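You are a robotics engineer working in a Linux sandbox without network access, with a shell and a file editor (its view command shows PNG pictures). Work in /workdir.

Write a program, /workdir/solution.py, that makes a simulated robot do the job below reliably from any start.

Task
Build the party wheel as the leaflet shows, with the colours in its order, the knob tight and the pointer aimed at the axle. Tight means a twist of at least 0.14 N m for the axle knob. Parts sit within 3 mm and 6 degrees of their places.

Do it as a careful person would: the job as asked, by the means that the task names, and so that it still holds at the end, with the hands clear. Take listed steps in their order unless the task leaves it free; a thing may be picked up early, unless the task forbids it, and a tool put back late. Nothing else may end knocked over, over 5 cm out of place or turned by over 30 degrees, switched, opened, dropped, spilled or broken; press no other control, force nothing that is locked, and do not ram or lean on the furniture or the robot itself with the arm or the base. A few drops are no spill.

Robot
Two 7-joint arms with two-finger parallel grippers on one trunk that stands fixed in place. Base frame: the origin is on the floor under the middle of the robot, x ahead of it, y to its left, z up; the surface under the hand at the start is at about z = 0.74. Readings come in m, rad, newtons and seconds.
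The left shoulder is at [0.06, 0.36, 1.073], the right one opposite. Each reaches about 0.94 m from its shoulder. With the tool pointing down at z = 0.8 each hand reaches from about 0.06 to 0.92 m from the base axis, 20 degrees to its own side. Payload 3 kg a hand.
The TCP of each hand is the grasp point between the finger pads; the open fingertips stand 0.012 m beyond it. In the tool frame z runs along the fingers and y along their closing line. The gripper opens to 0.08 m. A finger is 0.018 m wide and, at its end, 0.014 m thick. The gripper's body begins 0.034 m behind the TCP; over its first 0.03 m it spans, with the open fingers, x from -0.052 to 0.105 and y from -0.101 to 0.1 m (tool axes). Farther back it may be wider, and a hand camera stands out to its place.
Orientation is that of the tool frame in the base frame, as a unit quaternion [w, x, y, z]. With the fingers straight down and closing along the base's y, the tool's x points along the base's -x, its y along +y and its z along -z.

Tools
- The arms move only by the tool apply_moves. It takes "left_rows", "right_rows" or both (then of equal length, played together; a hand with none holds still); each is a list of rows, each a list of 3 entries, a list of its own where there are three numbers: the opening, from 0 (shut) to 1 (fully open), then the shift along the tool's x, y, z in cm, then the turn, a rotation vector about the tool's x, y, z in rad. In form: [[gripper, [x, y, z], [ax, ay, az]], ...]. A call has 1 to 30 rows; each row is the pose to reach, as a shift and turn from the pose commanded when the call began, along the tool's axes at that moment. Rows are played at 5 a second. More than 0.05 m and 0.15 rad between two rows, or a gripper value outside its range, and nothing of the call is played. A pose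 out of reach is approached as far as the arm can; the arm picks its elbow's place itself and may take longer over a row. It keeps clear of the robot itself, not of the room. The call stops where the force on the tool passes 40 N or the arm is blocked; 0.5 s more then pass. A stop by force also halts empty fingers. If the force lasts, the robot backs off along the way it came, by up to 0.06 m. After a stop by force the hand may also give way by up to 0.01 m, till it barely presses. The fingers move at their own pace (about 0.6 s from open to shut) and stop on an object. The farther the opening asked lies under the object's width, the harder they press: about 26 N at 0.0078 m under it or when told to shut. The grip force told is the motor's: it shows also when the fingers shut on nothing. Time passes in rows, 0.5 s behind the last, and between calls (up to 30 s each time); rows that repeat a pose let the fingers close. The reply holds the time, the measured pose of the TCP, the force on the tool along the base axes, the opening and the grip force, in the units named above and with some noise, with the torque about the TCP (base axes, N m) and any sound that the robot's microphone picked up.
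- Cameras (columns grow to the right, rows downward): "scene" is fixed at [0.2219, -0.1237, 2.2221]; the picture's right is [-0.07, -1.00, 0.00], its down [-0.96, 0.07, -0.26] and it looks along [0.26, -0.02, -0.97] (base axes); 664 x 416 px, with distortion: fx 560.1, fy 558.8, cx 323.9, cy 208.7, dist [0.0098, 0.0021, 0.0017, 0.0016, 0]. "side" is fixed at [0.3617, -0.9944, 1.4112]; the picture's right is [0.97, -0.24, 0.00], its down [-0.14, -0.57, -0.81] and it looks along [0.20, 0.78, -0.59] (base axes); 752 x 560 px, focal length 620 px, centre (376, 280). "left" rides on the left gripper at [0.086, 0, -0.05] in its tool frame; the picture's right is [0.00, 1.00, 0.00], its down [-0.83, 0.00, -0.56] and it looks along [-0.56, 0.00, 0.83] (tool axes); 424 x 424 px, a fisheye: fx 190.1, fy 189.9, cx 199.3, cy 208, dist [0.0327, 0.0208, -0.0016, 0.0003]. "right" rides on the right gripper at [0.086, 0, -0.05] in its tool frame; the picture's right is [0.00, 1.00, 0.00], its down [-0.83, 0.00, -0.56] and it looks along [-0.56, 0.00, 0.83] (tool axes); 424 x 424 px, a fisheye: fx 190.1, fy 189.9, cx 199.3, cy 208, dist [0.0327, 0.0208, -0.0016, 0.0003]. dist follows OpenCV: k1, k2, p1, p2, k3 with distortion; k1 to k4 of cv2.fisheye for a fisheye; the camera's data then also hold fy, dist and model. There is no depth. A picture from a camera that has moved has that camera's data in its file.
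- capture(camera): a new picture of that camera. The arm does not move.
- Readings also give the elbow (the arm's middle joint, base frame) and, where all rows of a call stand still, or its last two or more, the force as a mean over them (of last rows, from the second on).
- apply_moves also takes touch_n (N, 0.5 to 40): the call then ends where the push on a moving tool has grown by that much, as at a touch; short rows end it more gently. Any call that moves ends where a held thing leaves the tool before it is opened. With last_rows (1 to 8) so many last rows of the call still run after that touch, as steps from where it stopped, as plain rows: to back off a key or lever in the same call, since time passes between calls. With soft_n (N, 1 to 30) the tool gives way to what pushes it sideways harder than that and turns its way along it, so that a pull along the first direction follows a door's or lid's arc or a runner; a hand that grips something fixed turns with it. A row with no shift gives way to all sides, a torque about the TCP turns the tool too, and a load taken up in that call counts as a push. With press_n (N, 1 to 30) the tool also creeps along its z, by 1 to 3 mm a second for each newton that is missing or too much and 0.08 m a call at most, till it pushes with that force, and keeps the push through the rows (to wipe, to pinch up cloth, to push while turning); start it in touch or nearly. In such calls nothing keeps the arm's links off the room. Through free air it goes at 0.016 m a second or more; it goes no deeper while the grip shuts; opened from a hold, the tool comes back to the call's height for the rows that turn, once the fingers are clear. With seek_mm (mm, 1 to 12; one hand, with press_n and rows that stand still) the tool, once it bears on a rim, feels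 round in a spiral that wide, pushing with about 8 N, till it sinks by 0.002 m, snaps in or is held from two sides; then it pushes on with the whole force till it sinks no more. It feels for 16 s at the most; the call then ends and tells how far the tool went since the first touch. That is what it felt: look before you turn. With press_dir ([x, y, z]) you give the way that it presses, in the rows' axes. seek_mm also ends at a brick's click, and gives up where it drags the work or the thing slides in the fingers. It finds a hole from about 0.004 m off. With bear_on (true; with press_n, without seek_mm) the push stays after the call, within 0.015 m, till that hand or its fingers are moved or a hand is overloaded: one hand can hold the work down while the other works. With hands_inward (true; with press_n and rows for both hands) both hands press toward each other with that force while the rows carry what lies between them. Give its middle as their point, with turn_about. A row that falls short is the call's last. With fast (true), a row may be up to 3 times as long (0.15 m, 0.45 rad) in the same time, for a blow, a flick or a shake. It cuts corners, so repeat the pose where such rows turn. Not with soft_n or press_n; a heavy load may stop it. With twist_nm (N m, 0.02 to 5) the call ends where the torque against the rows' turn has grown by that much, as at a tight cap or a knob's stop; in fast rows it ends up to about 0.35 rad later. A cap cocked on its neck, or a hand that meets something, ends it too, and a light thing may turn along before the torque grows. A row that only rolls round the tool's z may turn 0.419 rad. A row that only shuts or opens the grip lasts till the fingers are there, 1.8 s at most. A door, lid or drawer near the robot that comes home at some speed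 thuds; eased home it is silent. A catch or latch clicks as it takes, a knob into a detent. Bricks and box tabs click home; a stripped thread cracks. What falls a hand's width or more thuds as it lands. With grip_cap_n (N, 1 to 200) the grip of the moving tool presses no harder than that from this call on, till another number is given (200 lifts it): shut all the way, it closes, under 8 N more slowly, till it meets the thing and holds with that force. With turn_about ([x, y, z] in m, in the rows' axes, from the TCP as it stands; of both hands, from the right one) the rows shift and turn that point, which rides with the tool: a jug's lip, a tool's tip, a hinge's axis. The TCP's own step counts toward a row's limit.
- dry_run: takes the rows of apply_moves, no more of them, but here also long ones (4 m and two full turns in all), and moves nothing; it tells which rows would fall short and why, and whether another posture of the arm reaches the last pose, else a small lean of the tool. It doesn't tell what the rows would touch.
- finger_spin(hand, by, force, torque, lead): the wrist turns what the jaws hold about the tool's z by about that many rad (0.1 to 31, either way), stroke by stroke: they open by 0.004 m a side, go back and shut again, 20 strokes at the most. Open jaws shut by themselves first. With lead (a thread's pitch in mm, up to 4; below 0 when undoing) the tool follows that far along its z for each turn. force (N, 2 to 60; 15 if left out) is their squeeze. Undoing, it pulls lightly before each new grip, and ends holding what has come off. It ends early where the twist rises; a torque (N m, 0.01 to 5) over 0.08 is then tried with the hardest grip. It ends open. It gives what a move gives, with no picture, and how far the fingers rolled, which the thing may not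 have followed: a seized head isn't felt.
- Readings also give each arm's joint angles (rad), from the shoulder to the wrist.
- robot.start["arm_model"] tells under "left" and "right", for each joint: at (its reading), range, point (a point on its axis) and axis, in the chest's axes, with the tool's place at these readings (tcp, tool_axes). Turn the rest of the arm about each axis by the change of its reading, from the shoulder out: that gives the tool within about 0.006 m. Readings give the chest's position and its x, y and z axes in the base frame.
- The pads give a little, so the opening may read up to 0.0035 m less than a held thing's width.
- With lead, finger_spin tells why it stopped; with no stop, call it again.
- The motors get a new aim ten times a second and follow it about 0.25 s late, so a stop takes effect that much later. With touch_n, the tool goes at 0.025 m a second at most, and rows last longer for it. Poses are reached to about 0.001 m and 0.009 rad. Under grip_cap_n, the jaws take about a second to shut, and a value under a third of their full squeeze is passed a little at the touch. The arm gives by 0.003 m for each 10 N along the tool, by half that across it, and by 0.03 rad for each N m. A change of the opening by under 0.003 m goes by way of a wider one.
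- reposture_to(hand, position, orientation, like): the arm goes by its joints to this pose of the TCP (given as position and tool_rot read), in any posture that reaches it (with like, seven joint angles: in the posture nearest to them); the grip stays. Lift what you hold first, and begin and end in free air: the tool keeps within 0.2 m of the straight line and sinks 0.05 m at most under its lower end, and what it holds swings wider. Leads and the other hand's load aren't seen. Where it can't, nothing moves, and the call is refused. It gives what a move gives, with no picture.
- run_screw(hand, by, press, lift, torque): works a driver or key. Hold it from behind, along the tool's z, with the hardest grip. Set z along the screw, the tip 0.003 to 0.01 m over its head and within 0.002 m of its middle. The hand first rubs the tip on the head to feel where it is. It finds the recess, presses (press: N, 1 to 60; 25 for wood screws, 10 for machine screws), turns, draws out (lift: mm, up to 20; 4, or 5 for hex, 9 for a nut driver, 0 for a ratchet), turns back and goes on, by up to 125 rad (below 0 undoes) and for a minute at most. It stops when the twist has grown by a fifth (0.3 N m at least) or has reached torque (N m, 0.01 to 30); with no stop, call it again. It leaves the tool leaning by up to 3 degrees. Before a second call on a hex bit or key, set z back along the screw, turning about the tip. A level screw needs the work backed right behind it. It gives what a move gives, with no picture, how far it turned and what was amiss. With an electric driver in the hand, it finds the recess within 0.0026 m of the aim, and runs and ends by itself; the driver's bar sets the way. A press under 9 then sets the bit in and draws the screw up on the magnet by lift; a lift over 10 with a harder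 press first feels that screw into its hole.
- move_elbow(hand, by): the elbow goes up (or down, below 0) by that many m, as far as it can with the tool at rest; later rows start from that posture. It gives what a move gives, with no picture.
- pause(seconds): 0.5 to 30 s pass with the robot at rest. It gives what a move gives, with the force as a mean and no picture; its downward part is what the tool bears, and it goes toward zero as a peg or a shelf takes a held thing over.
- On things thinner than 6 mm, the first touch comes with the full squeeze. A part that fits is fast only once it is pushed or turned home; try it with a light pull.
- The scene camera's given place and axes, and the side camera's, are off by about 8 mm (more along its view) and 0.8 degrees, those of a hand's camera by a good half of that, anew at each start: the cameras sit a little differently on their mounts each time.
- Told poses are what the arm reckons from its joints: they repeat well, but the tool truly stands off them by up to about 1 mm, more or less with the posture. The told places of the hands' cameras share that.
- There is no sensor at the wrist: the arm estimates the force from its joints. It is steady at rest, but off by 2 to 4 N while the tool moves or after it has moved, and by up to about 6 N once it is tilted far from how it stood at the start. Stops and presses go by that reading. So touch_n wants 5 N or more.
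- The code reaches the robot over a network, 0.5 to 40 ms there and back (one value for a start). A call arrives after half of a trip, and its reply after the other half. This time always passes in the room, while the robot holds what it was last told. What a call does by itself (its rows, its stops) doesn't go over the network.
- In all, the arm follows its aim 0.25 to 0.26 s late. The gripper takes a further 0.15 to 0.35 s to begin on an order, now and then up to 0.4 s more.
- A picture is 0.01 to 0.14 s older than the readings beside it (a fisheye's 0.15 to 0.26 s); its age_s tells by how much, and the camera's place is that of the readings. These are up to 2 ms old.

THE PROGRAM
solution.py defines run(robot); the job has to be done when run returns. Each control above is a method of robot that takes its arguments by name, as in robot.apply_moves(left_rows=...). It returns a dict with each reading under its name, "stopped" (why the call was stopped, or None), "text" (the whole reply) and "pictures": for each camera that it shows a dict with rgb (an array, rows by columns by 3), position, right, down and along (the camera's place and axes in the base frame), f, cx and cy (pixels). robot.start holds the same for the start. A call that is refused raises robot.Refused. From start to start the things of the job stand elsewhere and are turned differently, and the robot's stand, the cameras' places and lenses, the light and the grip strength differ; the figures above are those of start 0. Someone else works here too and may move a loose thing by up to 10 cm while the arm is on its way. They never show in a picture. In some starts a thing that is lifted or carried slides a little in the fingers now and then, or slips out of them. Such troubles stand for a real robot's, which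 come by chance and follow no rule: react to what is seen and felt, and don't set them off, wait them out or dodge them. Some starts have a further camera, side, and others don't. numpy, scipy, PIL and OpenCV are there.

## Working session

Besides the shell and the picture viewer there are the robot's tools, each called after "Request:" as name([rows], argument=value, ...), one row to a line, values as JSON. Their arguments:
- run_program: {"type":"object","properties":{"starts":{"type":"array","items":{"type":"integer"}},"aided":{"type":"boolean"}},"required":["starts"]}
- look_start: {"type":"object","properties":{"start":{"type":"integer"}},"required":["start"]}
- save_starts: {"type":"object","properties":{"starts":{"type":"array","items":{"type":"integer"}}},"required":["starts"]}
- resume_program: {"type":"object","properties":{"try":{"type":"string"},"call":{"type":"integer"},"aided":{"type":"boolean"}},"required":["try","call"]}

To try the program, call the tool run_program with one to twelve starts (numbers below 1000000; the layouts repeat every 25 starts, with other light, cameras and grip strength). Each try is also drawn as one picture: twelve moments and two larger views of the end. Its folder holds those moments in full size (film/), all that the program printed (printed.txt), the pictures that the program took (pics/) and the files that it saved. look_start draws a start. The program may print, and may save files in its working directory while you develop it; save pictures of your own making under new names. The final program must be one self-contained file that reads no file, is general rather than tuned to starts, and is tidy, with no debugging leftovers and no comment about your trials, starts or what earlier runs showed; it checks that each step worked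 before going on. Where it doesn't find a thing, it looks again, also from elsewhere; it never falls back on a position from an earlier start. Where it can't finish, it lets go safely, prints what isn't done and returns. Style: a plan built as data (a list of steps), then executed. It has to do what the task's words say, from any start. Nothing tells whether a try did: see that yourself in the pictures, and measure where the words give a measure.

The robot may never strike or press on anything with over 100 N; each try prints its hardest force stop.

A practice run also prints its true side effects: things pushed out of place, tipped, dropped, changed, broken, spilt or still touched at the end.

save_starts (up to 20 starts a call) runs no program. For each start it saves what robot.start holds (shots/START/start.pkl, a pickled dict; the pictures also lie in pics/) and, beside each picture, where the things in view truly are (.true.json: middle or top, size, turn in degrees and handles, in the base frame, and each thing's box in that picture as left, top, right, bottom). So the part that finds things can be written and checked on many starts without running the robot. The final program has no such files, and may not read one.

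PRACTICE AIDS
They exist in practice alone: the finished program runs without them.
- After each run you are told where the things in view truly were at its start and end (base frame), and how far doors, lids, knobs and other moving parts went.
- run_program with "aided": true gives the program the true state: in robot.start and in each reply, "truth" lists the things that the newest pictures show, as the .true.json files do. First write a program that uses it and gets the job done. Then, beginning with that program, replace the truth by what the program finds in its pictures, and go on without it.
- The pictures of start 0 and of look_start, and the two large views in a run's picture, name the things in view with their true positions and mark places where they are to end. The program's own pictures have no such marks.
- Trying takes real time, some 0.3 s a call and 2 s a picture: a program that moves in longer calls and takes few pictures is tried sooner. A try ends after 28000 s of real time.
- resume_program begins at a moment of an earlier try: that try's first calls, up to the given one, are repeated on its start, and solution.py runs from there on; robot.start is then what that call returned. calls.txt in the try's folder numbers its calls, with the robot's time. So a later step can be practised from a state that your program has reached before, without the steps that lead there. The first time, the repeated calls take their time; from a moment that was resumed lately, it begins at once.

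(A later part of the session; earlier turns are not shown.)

View /workdir/v/sides.png

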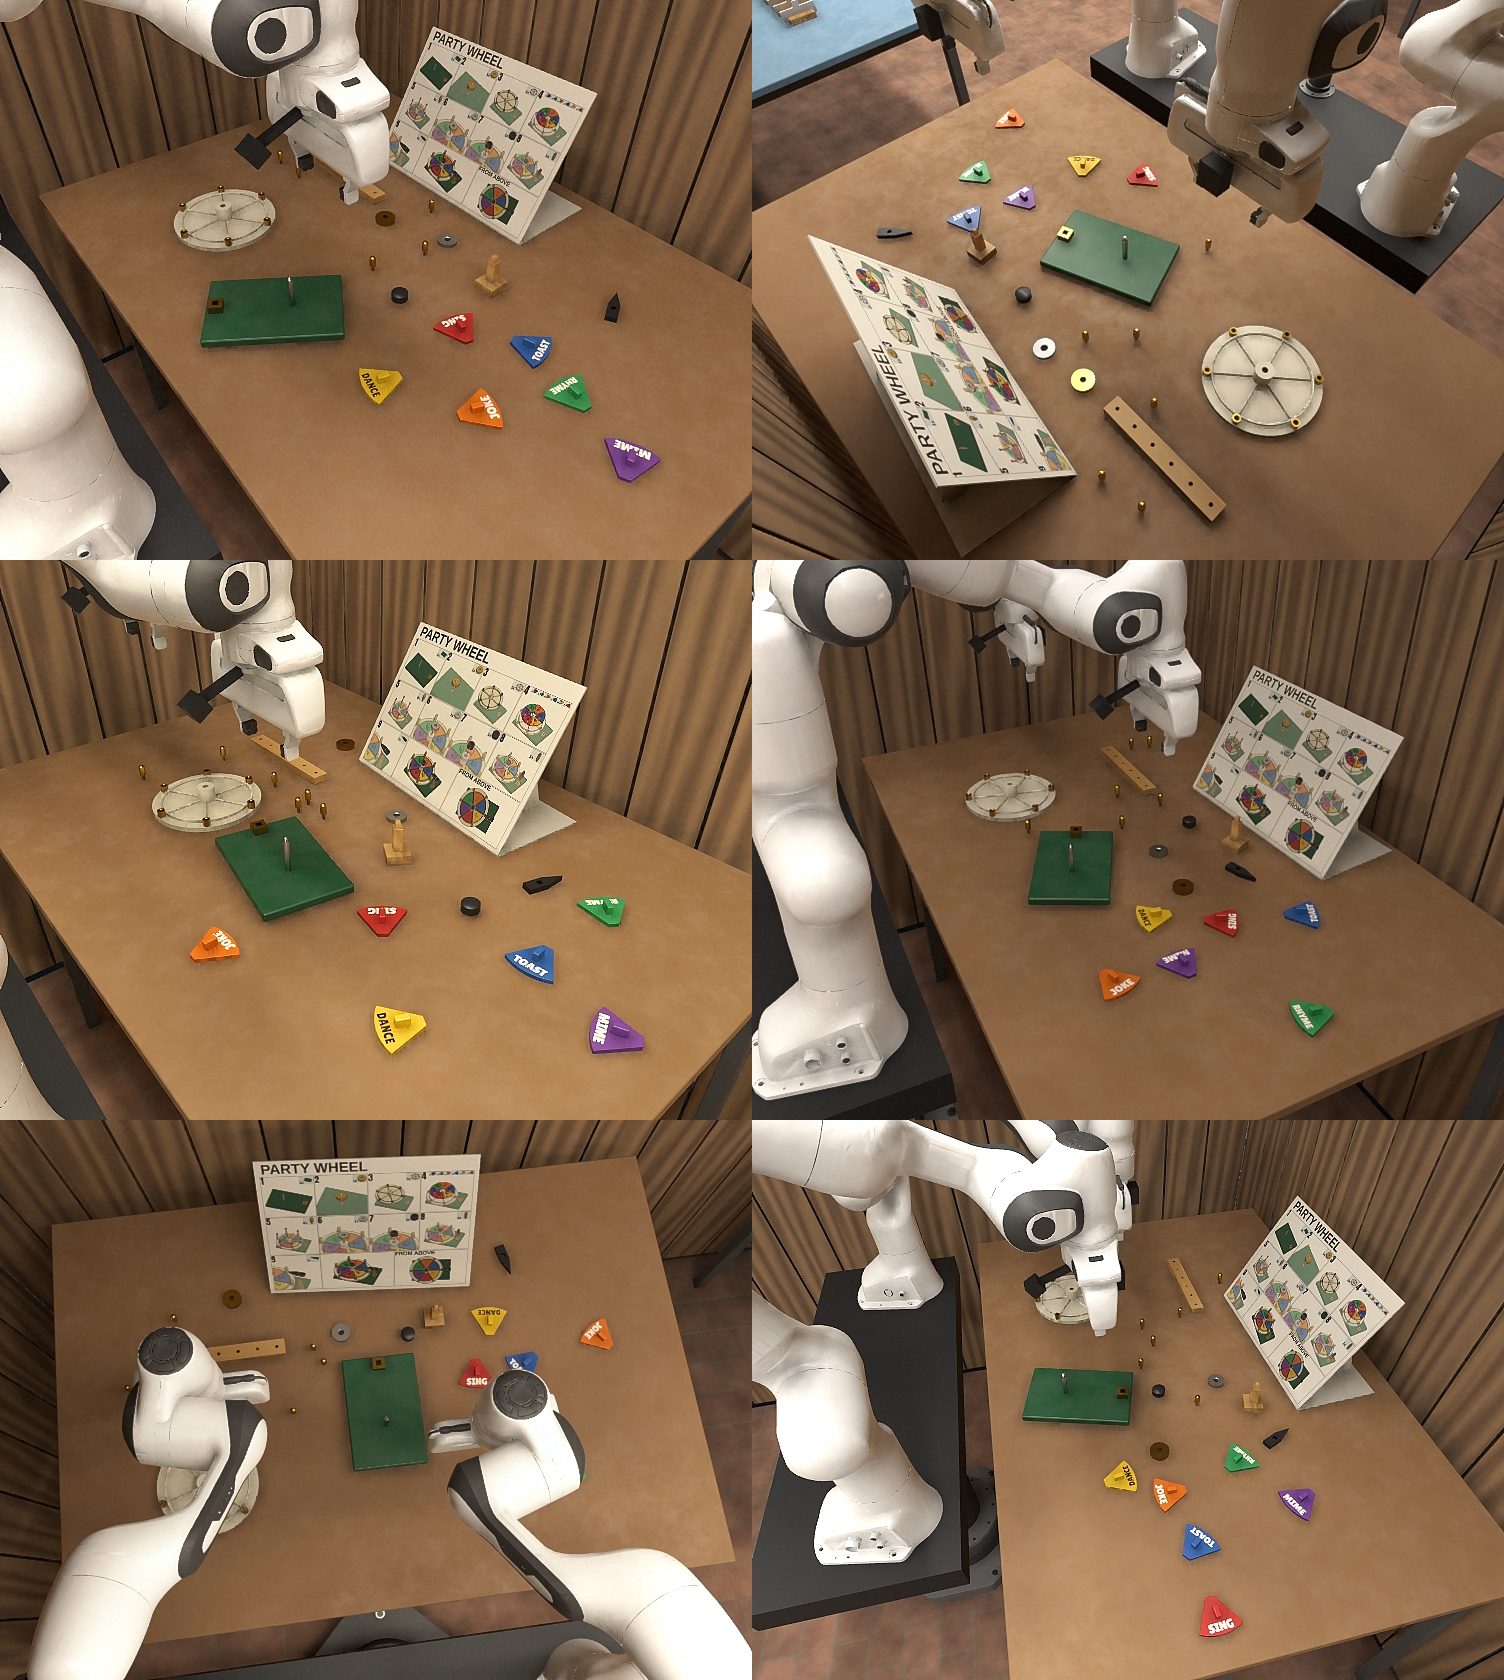

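```bash
cd /workdir; cat > cam.py <<'E'
import numpy as np, cv2, pickle, json, glob
def project(c,P):
    P=np.asarray(P,float); d=P-np.asarray(c['position'])
    x=d@np.asarray(c['right']); y=d@np.asarray(c['down']); z=d@np.asarray(c['along'])
    f=c['f']; fy=c.get('fy',f); m=c.get('model')
    if m=='fisheye':
        r=np.hypot(x,y)+1e-12; th=np.arctan2(r,z); k=c['dist']; t2=th*th
        td=th*(1+t2*(k[0]+t2*(k[1]+t2*(k[2]+t2*k[3]))))
        u=x/r*td; v=y/r*td
    else:
        u=x/z; v=y/z
        if m=='radial':
            k1,k2,p1,p2,k3=c['dist']; r2=u*u+v*v; s=1+r2*(k1+r2*(k2+r2*k3))
            u,v=u*s+2*p1*u*v+p2*(r2+2*u*u), v*s+p1*(r2+2*v*v)+2*p2*u*v
    return np.stack([c['cx']+f*u,c['cy']+fy*v],-1)
def ortho(c,x0,x1,y0,y1,z,res):
    xs=np.arange(x1,x0,-res); ys=np.arange(y1,y0,-res)
    X,Y=np.meshgrid(xs,ys,indexing='ij')
    uv=project(c,np.stack([X,Y,np.full_like(X,z)],-1)).astype(np.float32)
    return cv2.remap(c['rgb'],uv[...,0],uv[...,1],cv2.INTER_CUBIC)
def start(s): return pickle.load(open(f'/workdir/shots/{s}/start.pkl','rb'))
def truth(s):
    T={}
    for f in glob.glob(f'/workdir/shots/{s}/pics/*.true.json'):
        for t in json.load(open(f))['things']: T[(t['name'],tuple(t['centre']))]=t
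    return list(T.values())
E
python3 -c "
from cam import *
from PIL import Image
for k in (0,12):
    W=Image.new('RGB',(570*3,350*5))
    for i,s in enumerate(range(k,min(25,k+12+(k>0)))):
        d=start(s)
        o=ortho(d['pictures']['scene'],0.25,1.3,-0.95,0.75,0.745,0.003)
        cv2.putText(o,str(s),(5,20),0,0.7,(255,255,0),2)
        W.paste(Image.fromarray(o),((i%3)*570,(i//3)*350))
    W.save(f'v/or{k}.png')
"
```

```text
(no output)
```

View /workdir/v/or0.png

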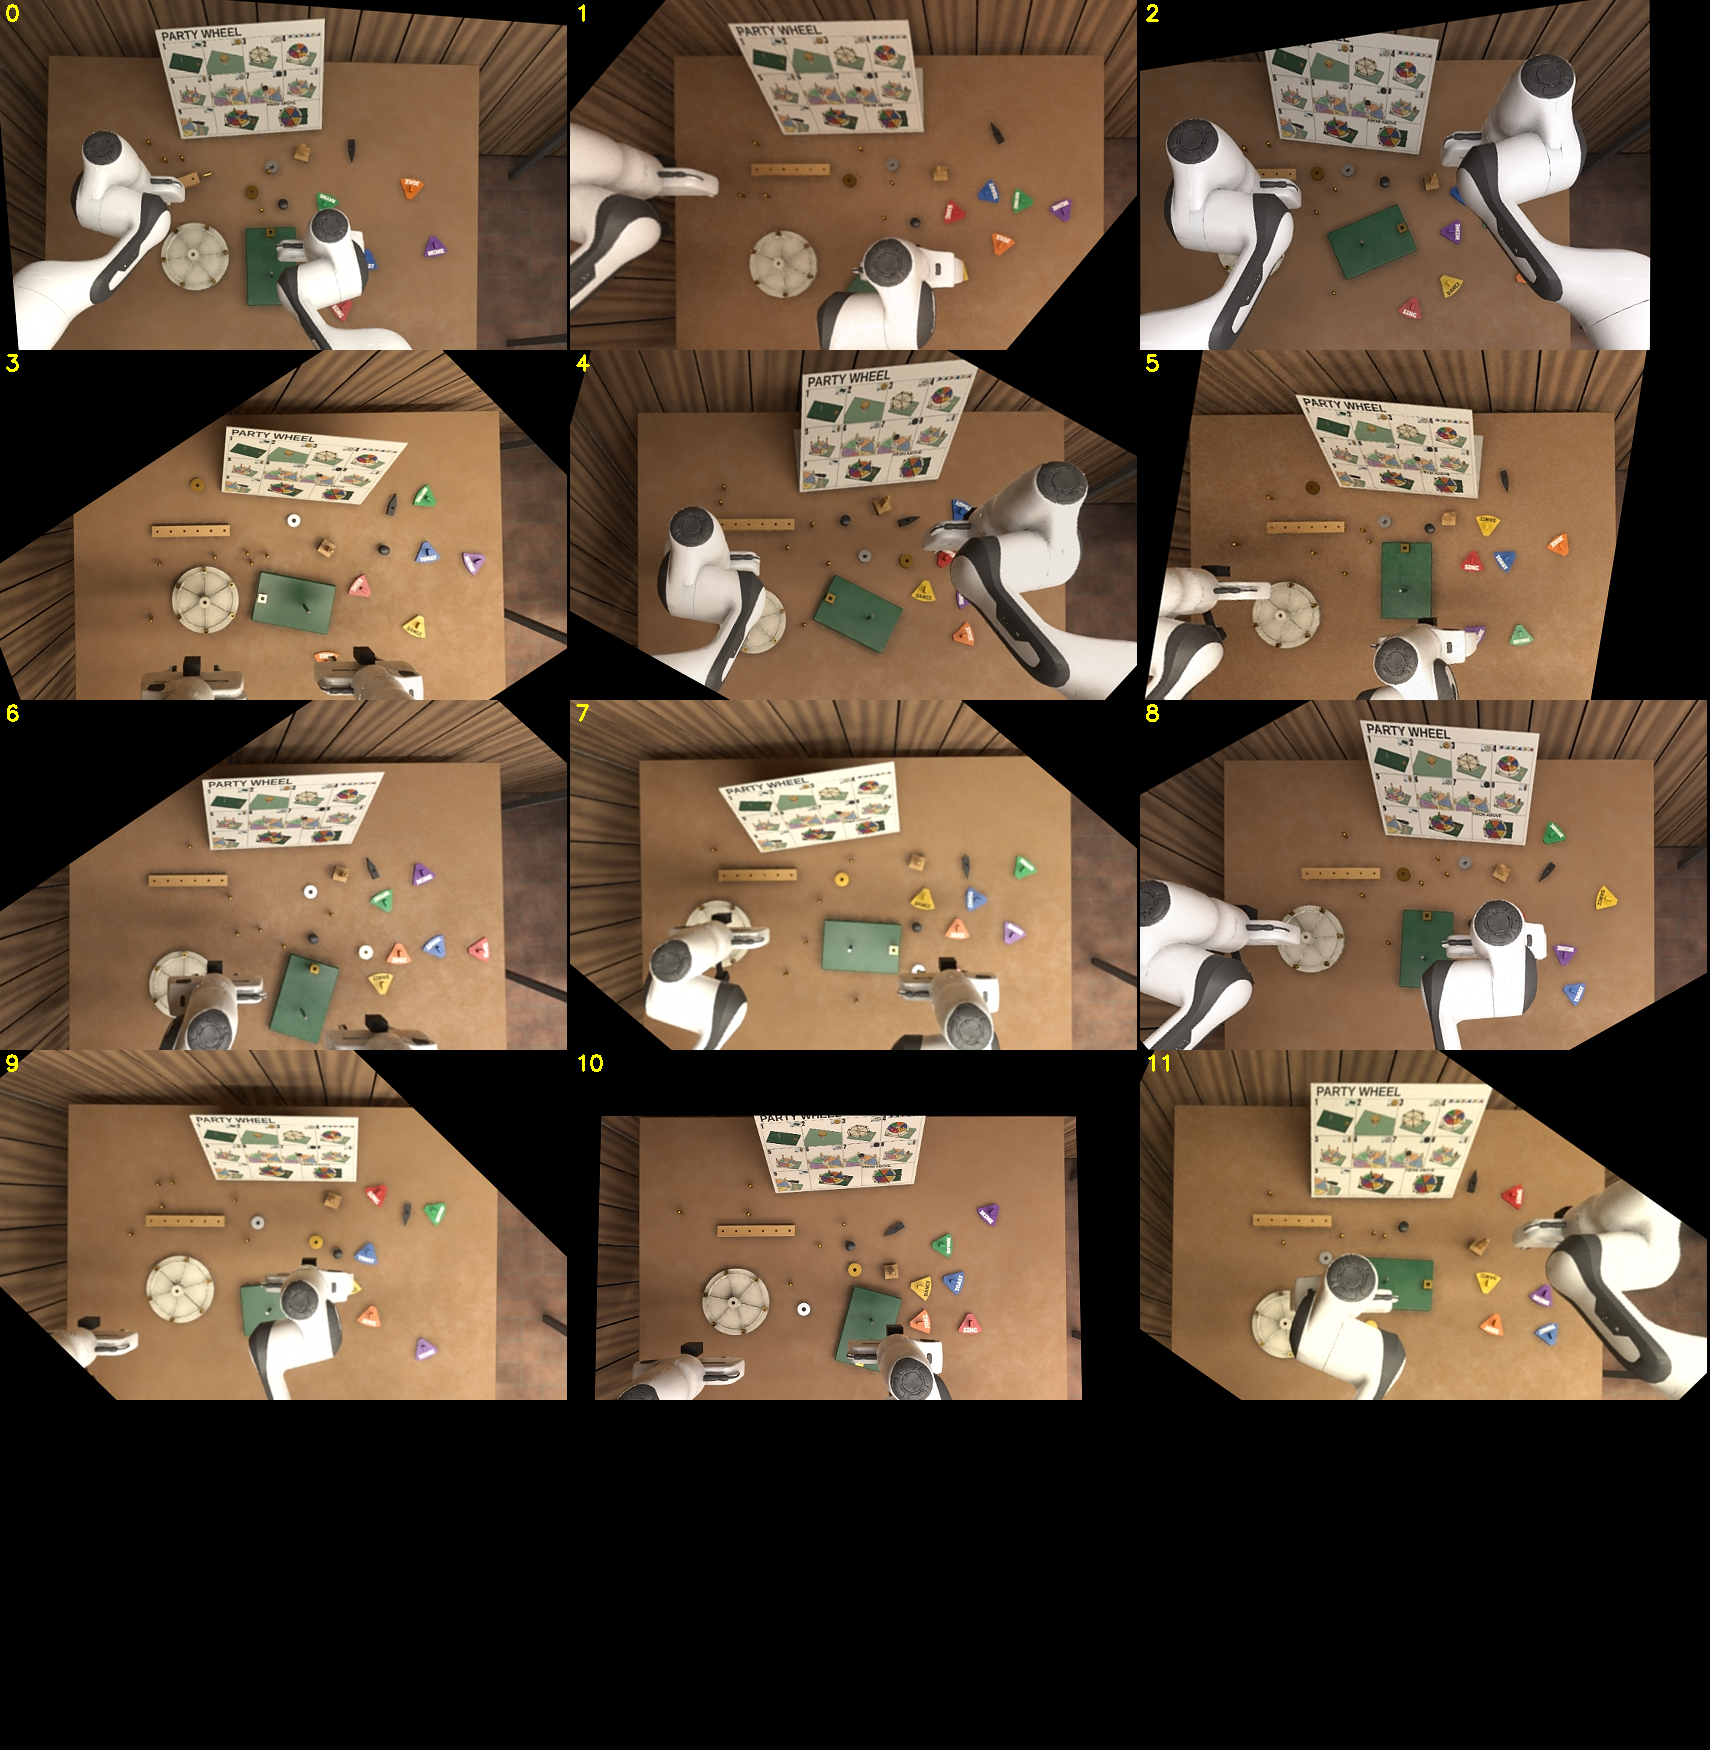

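View /workdir/v/or12.png

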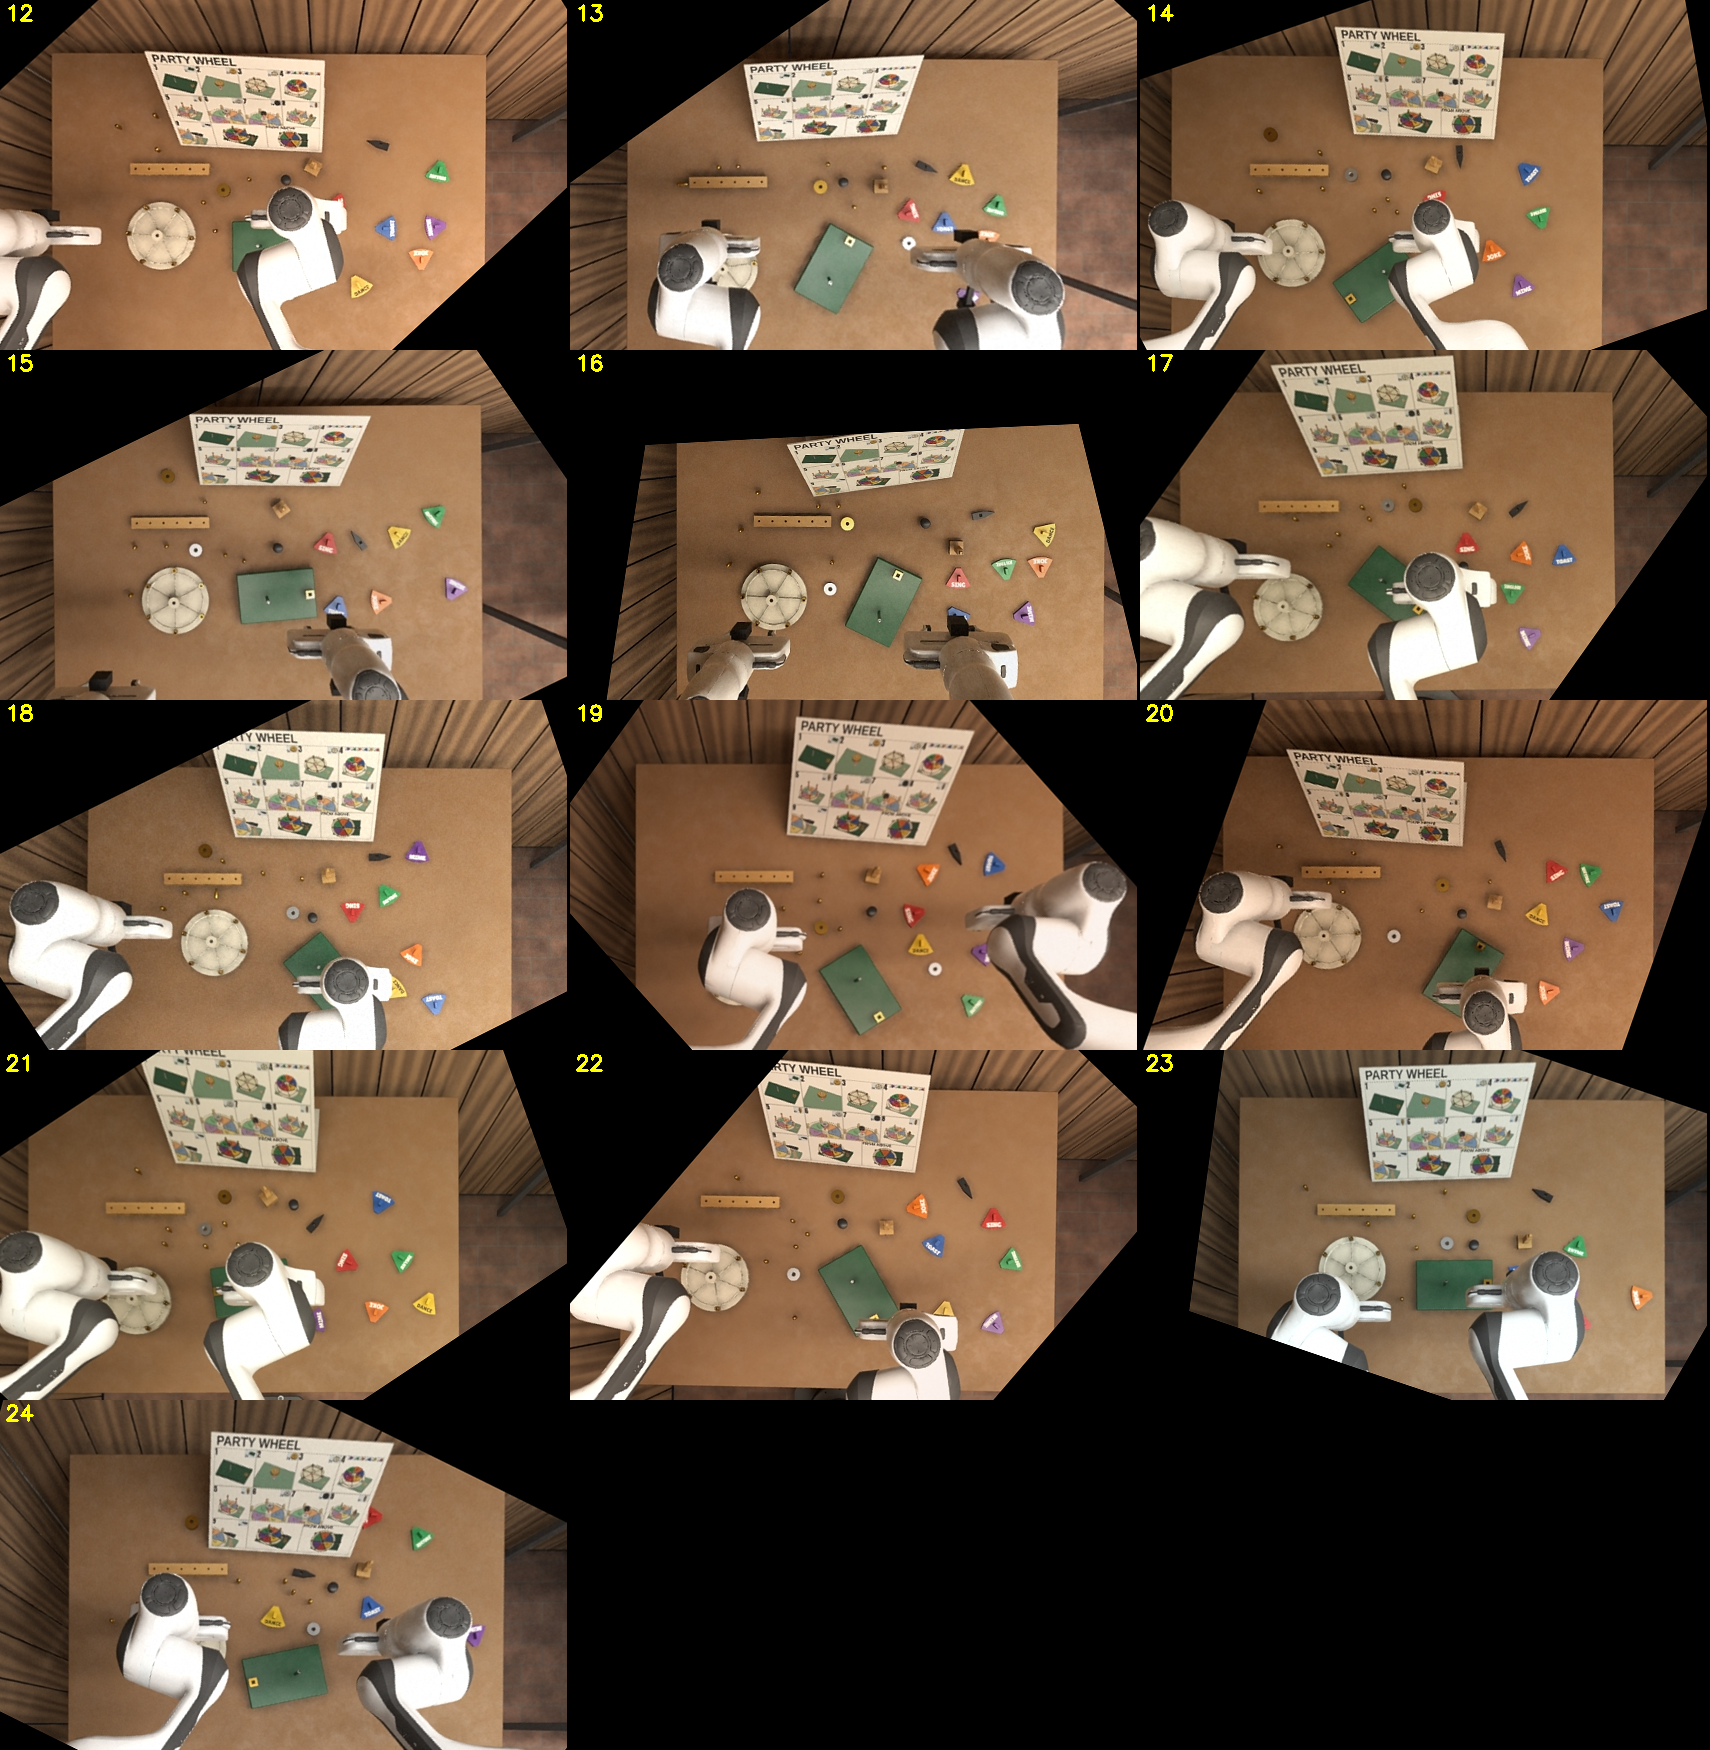

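```bash
cd /workdir; cat > xlib.py <<'E'
import numpy as np, time, pickle, json
from scipy.spatial.transform import Rotation as Rot
DOWN=np.diag([-1.,1,-1])
def Rz(a): return Rot.from_rotvec([0,0,a]).as_matrix()
def q2R(q): return Rot.from_quat([q[1],q[2],q[3],q[0]]).as_matrix()
class X:
    def __init__(s,robot):
        s.r=robot; s.last=robot.start; s.g={h:min(1,s.last[h+'_width']/0.08) for h in('left','right')}; s.log=[]
    def pose(s,h): return np.array(s.last[h+'_position']),q2R(s.last[h+'_tool_rot'])
    def rows(s,h,p,R,g=None,step=0.045,n=None):
        p0,R0=s.pose(h); R=R0 if R is None else R
        d=R0.T@(np.array(p)-p0); w=Rot.from_matrix(R0.T@R).as_rotvec()
        n=n or int(max(1,np.ceil(np.linalg.norm(d)/step),np.ceil(np.linalg.norm(w)/0.14)))
        g=s.g[h] if g is None else g
        return [[float(g),(d*100*(i+1)/n).tolist(),(w*(i+1)/n).tolist()] for i in range(n)]
    def call(s,name,**k):
        t=time.time(); r=getattr(s.r,name)(**k)
        if 'left_position' in r: s.last=r
        s.dt=time.time()-t
        return r
    def go(s,h,p,R=None,g=None,step=0.045,n=None,hold=0,**k):
        rows=s.rows(h,p,R,g,step,n); rows+= [rows[-1]]*hold
        if g is not None: s.g[h]=g
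        if len(rows)>30:
            s.call('apply_moves',**{h+'_rows':rows[:30]},**k); return s.go(h,p,R,g,step,**k)
        r=s.call('apply_moves',**{h+'_rows':rows},**k)
        print('go',h,np.round(p,4),'->',r[h+'_position'],'F',r[h+'_contact_force'],'w',r[h+'_width'],'stop',r['stopped'],'t',r['time'],'real %.1f'%s.dt,list(r.get('pictures',{})))
        return r
    def cap(s,c,tag=''):
        r=s.call('capture',camera=c)
        pic=dict(r['pictures'][c]); pic['tag']=tag; pic['cam']=c; pic['truth']=r.get('truth')
        for h in('left','right'): pic[h]=s.pose(h)
        s.log.append(pic); return pic
    def save(s,n): pickle.dump(s.log,open(n,'wb'))
E
cat > solution.py <<'E'
import sys; sys.path.insert(0,'/workdir')
from xlib import *
def run(robot):
    x=X(robot)
    print(dir(robot)); print(robot.start.keys()); print(robot.start.get('truth'))
    r=x.go('left',[0.45,0.45,1.05],DOWN); print(r['text']); print(r.keys())
    x.go('right',[0.45,-0.55,1.05],DOWN)
    p=x.cap('scene','scene'); print(x.last['text'], x.dt); print(p['truth'])
    x.cap('side','side')
    for name,h,(px,py),z in [('axle','right',(0.47,-0.078),0.88),('socket','right',(0.6,-0.075),0.84),('wedge','right',(0.502,-0.261),0.80),('knob','right',(0.69,-0.105),0.81),('post','right',(0.83,-0.16),0.86),('pointer','right',(0.84,-0.31),0.80),('washer','right',(0.803,-0.074),0.82)]:
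        for dx,dz in((0,0),(0.06,0.02)):
            x.go(h,[*x.pose(h)[0][:2],0.92],DOWN)
            x.go(h,[min(px+dx,0.82),py,0.92],DOWN)
            x.go(h,[min(px+dx,0.82),py,z+dz],DOWN,hold=2)
            p=x.cap(h,name); print(name,x.dt,[t for t in p['truth'] if 'wedge' not in t['name'] and 'peg' not in t['name']] if isinstance(p['truth'],list) else p['truth'])
    x.go('right',[0.7,-0.1,1.0],DOWN)
    x.go('right',[0.45,-0.55,1.05],DOWN)
    for name,h,(px,py),z in [('disc','left',(0.531,0.151),0.83),('peg','left',(0.777,0.121),0.81),('ring','left',(0.726,-0.016),0.81)]:
        for dx,dz in((0,0),(0.06,0.02)):
            x.go(h,[*x.pose(h)[0][:2],0.92],DOWN)
            x.go(h,[min(px+dx,0.82),py,0.92],DOWN)
            x.go(h,[min(px+dx,0.82),py,z+dz],DOWN,hold=2)
            p=x.cap(h,name)
    x.save('log.pkl')
E
```

```text
(no output)
```

Request:
run_program(starts=[0], aided=true)

```text
start 0: the program ran to its end; ended at 89 s after 86 calls; force stops 0; side effects: none; picture: runs/003_start0/film.png
truly, at the start (base frame, m): wheel plinth middle [0.504, -0.078, 0.78], turned 2.0 degrees; bearing ring middle [0.726, -0.016, 0.745], turned -25.0 degrees; wheel disc middle [0.531, 0.151, 0.758], turned 98.0 degrees; red wedge middle [0.385, -0.292, 0.751], turned -142.0 degrees; wheel peg middle [0.669, -0.046, 0.756], turned 71.0 degrees; yellow wedge middle [0.502, -0.261, 0.751], turned 13.0 degrees; wheel peg middle [0.777, 0.121, 0.746], turned 20.0 degrees; blue wedge middle [0.53, -0.361, 0.751], turned -94.0 degrees; wheel peg middle [0.818, 0.191, 0.756], turned 115.0 degrees; orange wedge middle [0.746, -0.493, 0.751], turned 80.0 degrees; wheel peg middle [0.863, 0.29, 0.756], turned 59.0 degrees; green wedge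 middle [0.694, -0.235, 0.751], turned 68.0 degrees; wheel peg middle [0.784, -0.065, 0.756], turned 156.0 degrees; purple wedge middle [0.574, -0.566, 0.751], turned -77.0 degrees; wheel peg middle [0.812, 0.241, 0.756], turned 81.0 degrees; hub washer middle [0.803, -0.074, 0.744], turned -10.0 degrees
truly, at the end (base frame, m): wheel plinth middle [0.504, -0.078, 0.78], turned 2.0 degrees; bearing ring middle [0.726, -0.016, 0.745], turned -25.0 degrees; wheel disc middle [0.531, 0.151, 0.758], turned 98.0 degrees; red wedge middle [0.385, -0.292, 0.751], turned -142.0 degrees; wheel peg middle [0.669, -0.046, 0.756], turned 71.0 degrees; yellow wedge middle [0.502, -0.261, 0.751], turned 13.0 degrees; wheel peg middle [0.777, 0.121, 0.746], turned 20.0 degrees; blue wedge middle [0.53, -0.361, 0.751], turned -94.0 degrees; wheel peg middle [0.818, 0.191, 0.756], turned 115.0 degrees; orange wedge middle [0.746, -0.493, 0.751], turned 80.0 degrees; wheel peg middle [0.863, 0.29, 0.756], turned 59.0 degrees; green wedge middle [0.694, -0.235, 0.751], turned 68.0 degrees; wheel peg middle [0.784, -0.065, 0.756], turned 156.0 degrees; purple wedge middle [0.574, -0.566, 0.751], turned -77.0 degrees; wheel peg middle [0.812, 0.241, 0.756], turned 81.0 degrees; hub washer middle [0.803, -0.074, 0.744], turned -10.0 degrees
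ntre': [0.531, 0.151, 0.758], 'size': [0.2, 0.2, 0.036], 'yaw': 98.0, 'tilt': 0, 'foot_top_z': [0.74, 0.776]}, {'name': 'hub washer', 'centre': [0.803, -0.074, 0.744], 'size': [0.038, 0.038, 0.008], 'yaw': -10.0, 'tilt': 0, 'foot_top_z': [0.74, 0.748]}]
go right [ 0.7 -0.1  1. ] -> [0.7002, -0.1003, 1.0014] F [1.3, 1.1, -0.1] w 0.08 stop None t 59.8 real 1.8 []
go right [ 0.45 -0.55  1.05] -> [0.4503, -0.5499, 1.0509] F [1.3, 1.7, 0.5] w 0.08 stop None t 62.7 real 2.9 []
go left [0.4507 0.4492 0.92  ] -> [0.4497, 0.4495, 0.9205] F [0.6, -0.1, 1.0] w 0.08 stop None t 64.6 real 2.5 []
go left [0.531 0.151 0.92 ] -> [0.5312, 0.1524, 0.9198] F [-0.1, -0.2, 0.5] w 0.08 stop None t 67.2 real 2.4 []
go left [0.531 0.151 0.83 ] -> [0.531, 0.1498, 0.8304] F [0.3, -0.6, 1.3] w 0.08 stop None t 69.3 real 1.4 []
go left [0.531  0.1498 0.92  ] -> [0.5315, 0.1505, 0.9191] F [1.2, -1.1, 0.3] w 0.08 stop None t 70.2 real 1.1 []
go left [0.591 0.151 0.92 ] -> [0.591, 0.1514, 0.9207] F [0.5, -0.1, 0.5] w 0.08 stop None t 71.2 real 1.0 []
go left [0.591 0.151 0.85 ] -> [0.5906, 0.1503, 0.8498] F [0.6, -0.2, 0.3] w 0.08 stop None t 72.5 real 1.4 []
go left [0.5906 0.1503 0.92  ] -> [0.5904, 0.1505, 0.9194] F [0.1, -0.2, 1.0] w 0.08 stop None t 73.4 real 0.8 []
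go left [0.777 0.121 0.92 ] -> [0.7778, 0.1203, 0.9213] F [-0.6, -0.6, 0.8] w 0.08 stop None t 75.7 real 2.2 []
go left [0.777 0.121 0.81 ] -> [0.7764, 0.1213, 0.809] F [0.6, 0.6, 0.0] w 0.08 stop None t 78.0 real 2.8 []
go left [0.7764 0.1213 0.92  ] -> [0.7764, 0.1211, 0.9199] F [0.7, 0.5, 0.7] w 0.08 stop None t 79.1 real 1.2 []
go left [0.82  0.121 0.92 ] -> [0.8191, 0.121, 0.9201] F [0.4, 0.0, 1.0] w 0.08 stop None t 80.0 real 1.0 []
go left [0.82  0.121 0.83 ] -> [0.821, 0.1214, 0.8298] F [-0.3, -0.3, 0.2] w 0.08 stop None t 81.5 real 1.7 []
go left [0.821  0.1214 0.92  ] -> [0.8205, 0.1216, 0.92] F [0.5, -0.3, 0.3] w 0.08 stop None t 82.6 real 1.1 []
go left [ 0.726 -0.016  0.92 ] -> [0.7263, -0.0152, 0.9205] F [0.1, -0.2, 0.2] w 0.08 stop None t 83.9 real 1.5 []
go left [ 0.726 -0.016  0.81 ] -> [0.7252, -0.0166, 0.8105] F [0.8, 0.0, 1.3] w 0.08 stop None t 85.4 real 1.7 []
go left [ 0.7252 -0.0166  0.92  ] -> [0.725, -0.0164, 0.9201] F [0.2, 0.1, -0.3] w 0.08 stop None t 86.5 real 1.1 []
go left [ 0.786 -0.016  0.92 ] -> [0.7722, -0.0165, 0.92] F [0.2, 0.1, 0.6] w 0.08 stop None t 87.7 real 1.9 []
go left [ 0.786 -0.016  0.83 ] -> [0.7743, -0.015, 0.8899] F [1.1, -0.9, -0.4] w 0.08 stop None t 88.6 real 1.2 []
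```

```bash
cd /workdir; ls runs/003_start0 runs/003_start0/pics | head -60; head -c 5000 runs/003_start0/printed.txt; head -20 runs/003_start0/calls.txt
python3 -c "
from cam import *
for s in range(25):
    o=[]
    for t in truth(s):
        c=np.array(t['centre'][:2]); d=min(np.linalg.norm(c-[0.06,0.36]),np.linalg.norm(c-[0.06,-0.36]))
        if d>0.79: o.append((t['name'],t['centre'][:2],round(d,3)))
    print(s,o)
"
```

```text
runs/003_start0:
calls.txt
film
film.png
log.pkl
pics
printed.txt
solution.py

runs/003_start0/pics:
000_left.json
000_left.png
000_right.json
000_right.png
000_scene.json
000_scene.png
000_side.json
000_side.png
004_scene.json
004_scene.png
005_side.json
005_side.png
010_right.json
010_right.png
014_right.json
014_right.png
019_right.json
019_right.png
024_right.json
024_right.png
028_right.json
028_right.png
033_right.json
033_right.png
038_right.json
038_right.png
043_right.json
043_right.png
047_right.json
047_right.png
052_right.json
052_right.png
056_right.json
056_right.png
061_right.json
061_right.png
066_right.json
066_right.png
070_right.json
070_right.png
078_left.json
078_left.png
082_left.json
082_left.png
087_left.json
087_left.png
092_left.json
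092_left.png
096_left.json
096_left.png
['Refused', '__class__', '__delattr__', '__dict__', '__dir__', '__doc__', '__eq__', '__firstlineno__', '__format__', '__ge__', '__getattr__', '__getattribute__', '__getstate__', '__gt__', '__hash__', '__init__', '__init_subclass__', '__le__', '__lt__', '__module__', '__ne__', '__new__', '__reduce__', '__reduce_ex__', '__repr__', '__setattr__', '__sizeof__', '__static_attributes__', '__str__', '__subclasshook__', '__weakref__', '_answer', '_n', 'start']
dict_keys(['stopped', 'text', 'time', 'left_position', 'left_tool_rot', 'left_contact_force', 'left_torque', 'left_width', 'left_grip_force', 'left_joint angles', 'left_elbow', 'right_position', 'right_tool_rot', 'right_contact_force', 'right_torque', 'right_width', 'right_grip_force', 'right_joint angles', 'right_elbow', 'chest position', 'chest axes', 'truth', 'pictures', 'arm_model'])
[{'name': 'wheel plinth', 'centre': [0.504, -0.078, 0.78], 'size': [0.231, 0.15, 0.081], 'yaw': 2.0, 'tilt': 0, 'foot_top_z': [0.74, 0.821]}, {'name': 'bearing ring', 'centre': [0.726, -0.016, 0.745], 'size': [0.04, 0.04, 0.01], 'yaw': -25.0, 'tilt': 0, 'foot_top_z': [0.74, 0.75]}, {'name': 'wheel disc', 'centre': [0.531, 0.151, 0.758], 'size': [0.2, 0.2, 0.036], 'yaw': 98.0, 'tilt': 0, 'foot_top_z': [0.74, 0.776]}, {'name': 'red wedge', 'centre': [0.385, -0.292, 0.751], 'size': [0.076, 0.062, 0.022], 'yaw': -142.0, 'tilt': 0, 'foot_top_z': [0.74, 0.762]}, {'name': 'wheel peg', 'centre': [0.669, -0.046, 0.756], 'size': [0.012, 0.012, 0.033], 'yaw': 71.0, 'tilt': 0, 'foot_top_z': [0.74, 0.773]}, {'name': 'yellow wedge', 'centre': [0.502, -0.261, 0.751], 'size': [0.076, 0.062, 0.022], 'yaw': 13.0, 'tilt': 0, 'foot_top_z': [0.74, 0.762]}, {'name': 'wheel peg', 'centre': [0.777, 0.121, 0.746], 'size': [0.012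, 0.012, 0.033], 'yaw': 20.0, 'tilt': 90, 'foot_top_z': [0.738, 0.753]}, {'name': 'blue wedge', 'centre': [0.53, -0.361, 0.751], 'size': [0.076, 0.062, 0.022], 'yaw': -94.0, 'tilt': 0, 'foot_top_z': [0.74, 0.762]}, {'name': 'wheel peg', 'centre': [0.818, 0.191, 0.756], 'size': [0.012, 0.012, 0.033], 'yaw': 115.0, 'tilt': 0, 'foot_top_z': [0.74, 0.773]}, {'name': 'orange wedge', 'centre': [0.746, -0.493, 0.751], 'size': [0.076, 0.062, 0.022], 'yaw': 80.0, 'tilt': 0, 'foot_top_z': [0.74, 0.762]}, {'name': 'wheel peg', 'centre': [0.863, 0.29, 0.756], 'size': [0.012, 0.012, 0.033], 'yaw': 59.0, 'tilt': 0, 'foot_top_z': [0.74, 0.773]}, {'name': 'green wedge', 'centre': [0.694, -0.235, 0.751], 'size': [0.076, 0.062, 0.022], 'yaw': 68.0, 'tilt': 0, 'foot_top_z': [0.74, 0.762]}, {'name': 'wheel peg', 'centre': [0.784, -0.065, 0.756], 'size': [0.012, 0.012, 0.033], 'yaw': 156.0, 'tilt': 0, 'foot_top_z': [0.74, 0.773]}, {'name': 'purple wedge', 'centre': [0.574, -0.566, 0.751], 'size': [0.076, 0.062, 0.022], 'yaw': -77.0, 'tilt': 0, 'foot_top_z': [0.74, 0.762]}, {'name': 'wheel peg', 'centre': [0.812, 0.241, 0.756], 'size': [0.012, 0.012, 0.033], 'yaw': 81.0, 'tilt': 0, 'foot_top_z': [0.74, 0.773]}, {'name': 'hub washer', 'centre': [0.803, -0.074, 0.744], 'size': [0.038, 0.038, 0.008], 'yaw': -10.0, 'tilt': 0, 'foot_top_z': [0.74, 0.748]}]
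go left [0.45 0.45 1.05] -> [0.4508, 0.4494, 1.0502] F [0.0, -0.7, 0.2] w 0.08 stop None t 2.7 real 2.8 []
time: 2.7
left_position: [0.4508, 0.4494, 1.0502]
left_tool_rot: [0.0, 0.0, 1.0, 0.0]
left_contact_force: [0.0, -0.7, 0.2]
left_torque: [0.12, -0.09, -0.04]
left_width: 0.08
left_grip_force: 0.1
left_joint angles: [-0.047, -0.431, -0.171, 2.564, -0.084, 1.004, -0.157]
left_elbow: [0.001, 0.371, 1.394]
right_position: [0.4738, -0.2009, 1.0171]
right_tool_rot: [-0.001, 0.0, 1.0, 0.0]
right_contact_force: [-0.1, 1.6, -0.9]
right_torque: [-0.27, -0.05, 0.07]
right_width: 0.08
right_grip_force: 0.1
right_joint angles: [0.208, -0.246, 0.157, 2.487, 0.049, 0.899, 0.33]
right_elbow: [0.059, -0.3469, 1.3989]
left joints allow a turn about the tool's z of: [4.189, -3.142]
chest position: [0.0001, -0.0001, 1.0729]
chest axes: [[1.0, 0.0001, -0.0001], [-0.0001, 1.0, 0.0], [0.0001, 0.0, 1.0]]
dict_keys(['stopped', 'text', 'time', 'left_position', 'left_tool_rot', 'left_contact_force', 'left_torque', 'left_width', 'left_grip_force', 'left_joint angles', 'left_elbow', 'right_position', 'right_tool_rot', 'right_contact_force', 'right_torque', 'right_width', 'right_grip_force', 'right_joint angles', 'right_elbow', "left joints allow a turn about the tool's z of", 'chest position', 'chest axes', 'truth', 'pictures'])
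go right [ 0.45 -0.55  1.05] -> [0.4506, -0.5492, 1.0503] F [0.3, 0.1, 0.1] w 0.08 stop None t 5.6 real 2.8 []
time: 5.6
left_position: [0.4505, 0.4492, 1.0503]
left_tool_rot: [0.0, 0.0, 1.0, 0.0]
left_contact_force: [-0.2, 0.0, -0.2]
left_torque: [0.1, -0.08, -0.02]
left_width: 0.08
left_grip_force: 0.1
left_joint angles: [-0.047, -0.431, -0.169, 2.566, -0.084, 1.004, -0.157]
left_elbow: [0.001, 0.371, 1.394]
right_position: [0.4506, -0.5492, 1.0503]
right_tool_rot: [0.0, 0.0, 1.0, 0.0]
right_contact_force: [0.3, 0.1, 0.1]
right_torque: [0.05, 0.05, 1 2.7 s apply_moves
2 5.6 s apply_moves
3 5.6 s capture
4 5.6 s capture
5 7.5 s apply_moves
6 11.0 s apply_moves
7 12.9 s apply_moves
8 12.9 s capture
9 13.6 s apply_moves
10 14.5 s apply_moves
11 15.7 s apply_moves
12 15.7 s capture
13 16.4 s apply_moves
14 17.3 s apply_moves
15 18.6 s apply_moves
16 18.6 s capture
17 19.5 s apply_moves
18 20.4 s apply_moves
19 21.8 s apply_moves
20 21.8 s capture
0 [('wheel peg', [0.863, 0.29], np.float64(0.806)), ('hub washer', [0.803, -0.074], np.float64(0.796))]
1 [('wheel peg', [0.839, -0.12], np.float64(0.815))]
2 [('wheel peg', [0.868, 0.353], np.float64(0.808)), ('wheel peg', [0.855, 0.425], np.float64(0.798))]
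3 [('bearing ring', [0.917, 0.169], np.float64(0.878)), ('green wedge', [0.865, -0.52], np.float64(0.821))]
4 [('wheel peg', [0.89, 0.284], np.float64(0.833)), ('wheel peg', [0.778, 0.021], np.float64(0.794))]
5 [('bearing ring', [0.901, 0.224], np.float64(0.852)), ('wheel peg', [0.869, 0.345], np.float64(0.809)), ('hub washer', [0.796, 0.006], np.float64(0.817))]
6 [('wheel peg', [0.88, 0.184], np.float64(0.839))]
7 [('wheel peg', [0.856, 0.318], np.float64(0.797)), ('wheel peg', [0.82, -0.09], np.float64(0.807))]
8 [('wheel peg', [0.823, -0.149], np.float64(0.792)), ('green wedge', [0.898, -0.49], np.float64(0.848)), ('wheel peg', [0.892, 0.127], np.float64(0.864))]
9 [('red wedge', [0.868, -0.387], np.float64(0.808)), ('wheel peg', [0.843, 0.041], np.float64(0.845)), ('wheel peg', [0.889, 0.269], np.float64(0.834)), ('wheel peg', [0.895, 0.227], np.float64(0.846)), ('hub washer', [0.776, -0.026], np.float64(0.79))]
10 [('wheel peg', [0.799, -0.073], np.float64(0.793)), ('wheel peg', [0.914, 0.206], np.float64(0.868))]
11 [('red wedge', [0.866, -0.369], np.float64(0.806)), ('wheel peg', [0.858, 0.356], np.float64(0.798))]
12 [('wheel peg', [0.935, 0.28], np.float64(0.879)), ('wheel peg', [0.903, 0.389], np.float64(0.843))]
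13 [('wheel peg', [0.81, -0.006], np.float64(0.829))]
14 [('bearing ring', [0.889, 0.35], np.float64(0.829))]
15 [('bearing ring', [0.919, 0.248], np.float64(0.866)), ('wheel peg', [0.841, 0.137], np.float64(0.812))]
16 [('wheel peg', [0.828, -0.049], np.float64(0.829)), ('wheel peg', [0.866, 0.193], np.float64(0.823)), ('wheel peg', [0.826, 0.011], np.float64(0.842))]
17 [('bearing ring', [0.835, -0.101], np.float64(0.817)), ('wheel peg', [0.79, 0.032], np.float64(0.8)), ('wheel peg', [0.824, 0.052], np.float64(0.824)), ('wheel peg', [0.887, -0.071], np.float64(0.876)), ('hub washer', [0.835, -0.019], np.float64(0.847))]
18 [('bearing ring', [0.869, 0.136], np.float64(0.839)), ('wheel peg', [0.796, -0.043], np.float64(0.801)), ('wheel peg', [0.832, 0.078], np.float64(0.822)), ('purple wedge', [0.869, -0.511], np.float64(0.823))]
19 [('wheel peg', [0.783, -0.012], np.float64(0.802))]
20 [('wheel peg', [0.836, 0.101], np.float64(0.818)), ('wheel peg', [0.854, 0.319], np.float64(0.795))]
21 [('bearing ring', [0.869, 0.058], np.float64(0.864)), ('blue wedge', [0.851, -0.411], np.float64(0.793)), ('wheel peg', [0.938, 0.31], np.float64(0.879))]
22 [('bearing ring', [0.852, -0.046], np.float64(0.852)), ('wheel peg', [0.899, 0.249], np.float64(0.846))]
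23 [('wheel peg', [0.894, 0.241], np.float64(0.842)), ('wheel peg', [0.809, -0.081], np.float64(0.799)), ('wheel peg', [0.885, -0.175], np.float64(0.845))]
24 [('bearing ring', [0.922, 0.181], np.float64(0.88)), ('red wedge', [0.942, -0.352], np.float64(0.882)), ('green wedge', [0.883, -0.494], np.float64(0.834))]
```

```bash
cd /workdir; python3 -c "
from cam import *
from PIL import Image
L=pickle.load(open('runs/003_start0/log.pkl','rb'))
L=[p for p in L if p['cam'] in('left','right')]
def sheet(idx,name):
    W=Image.new('RGB',(640*3,640*2))
    for i,k in enumerate(idx):
        W.paste(Image.fromarray(L[k]['rgb']).crop((40,40,360,360)).resize((640,640),Image.LANCZOS),((i%3)*640,(i//3)*640))
    W.save(name)
sheet([0,3,4,7,8,10],'v/a.png'); sheet([12,14,15,16,17,18],'v/b.png')
print([ (p['tag'],[t['name'] for t in p['truth']][-3:]) for p in L])
"
```

```text
[('axle', ['purple wedge', 'wheel peg', 'hub washer']), ('axle', ['purple wedge', 'wheel peg', 'hub washer']), ('socket', ['purple wedge', 'wheel peg', 'hub washer']), ('socket', ['purple wedge', 'wheel peg', 'hub washer']), ('wedge', ['purple wedge', 'wheel peg', 'hub washer']), ('wedge', ['purple wedge', 'wheel peg', 'hub washer']), ('knob', ['purple wedge', 'wheel peg', 'hub washer']), ('knob', ['purple wedge', 'wheel peg', 'hub washer']), ('post', ['purple wedge', 'wheel peg', 'hub washer']), ('post', ['purple wedge', 'wheel peg', 'hub washer']), ('pointer', ['purple wedge', 'wheel peg', 'hub washer']), ('pointer', ['purple wedge', 'wheel peg', 'hub washer']), ('washer', ['purple wedge', 'wheel peg', 'hub washer']), ('washer', ['purple wedge', 'wheel peg', 'hub washer']), ('disc', ['purple wedge', 'wheel peg', 'hub washer']), ('disc', ['purple wedge', 'wheel peg', 'hub washer']), ('peg', ['purple wedge', 'wheel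 peg', 'hub washer']), ('peg', ['purple wedge', 'wheel peg', 'hub washer']), ('ring', ['purple wedge', 'wheel peg', 'hub washer']), ('ring', ['purple wedge', 'wheel peg', 'hub washer'])]
```

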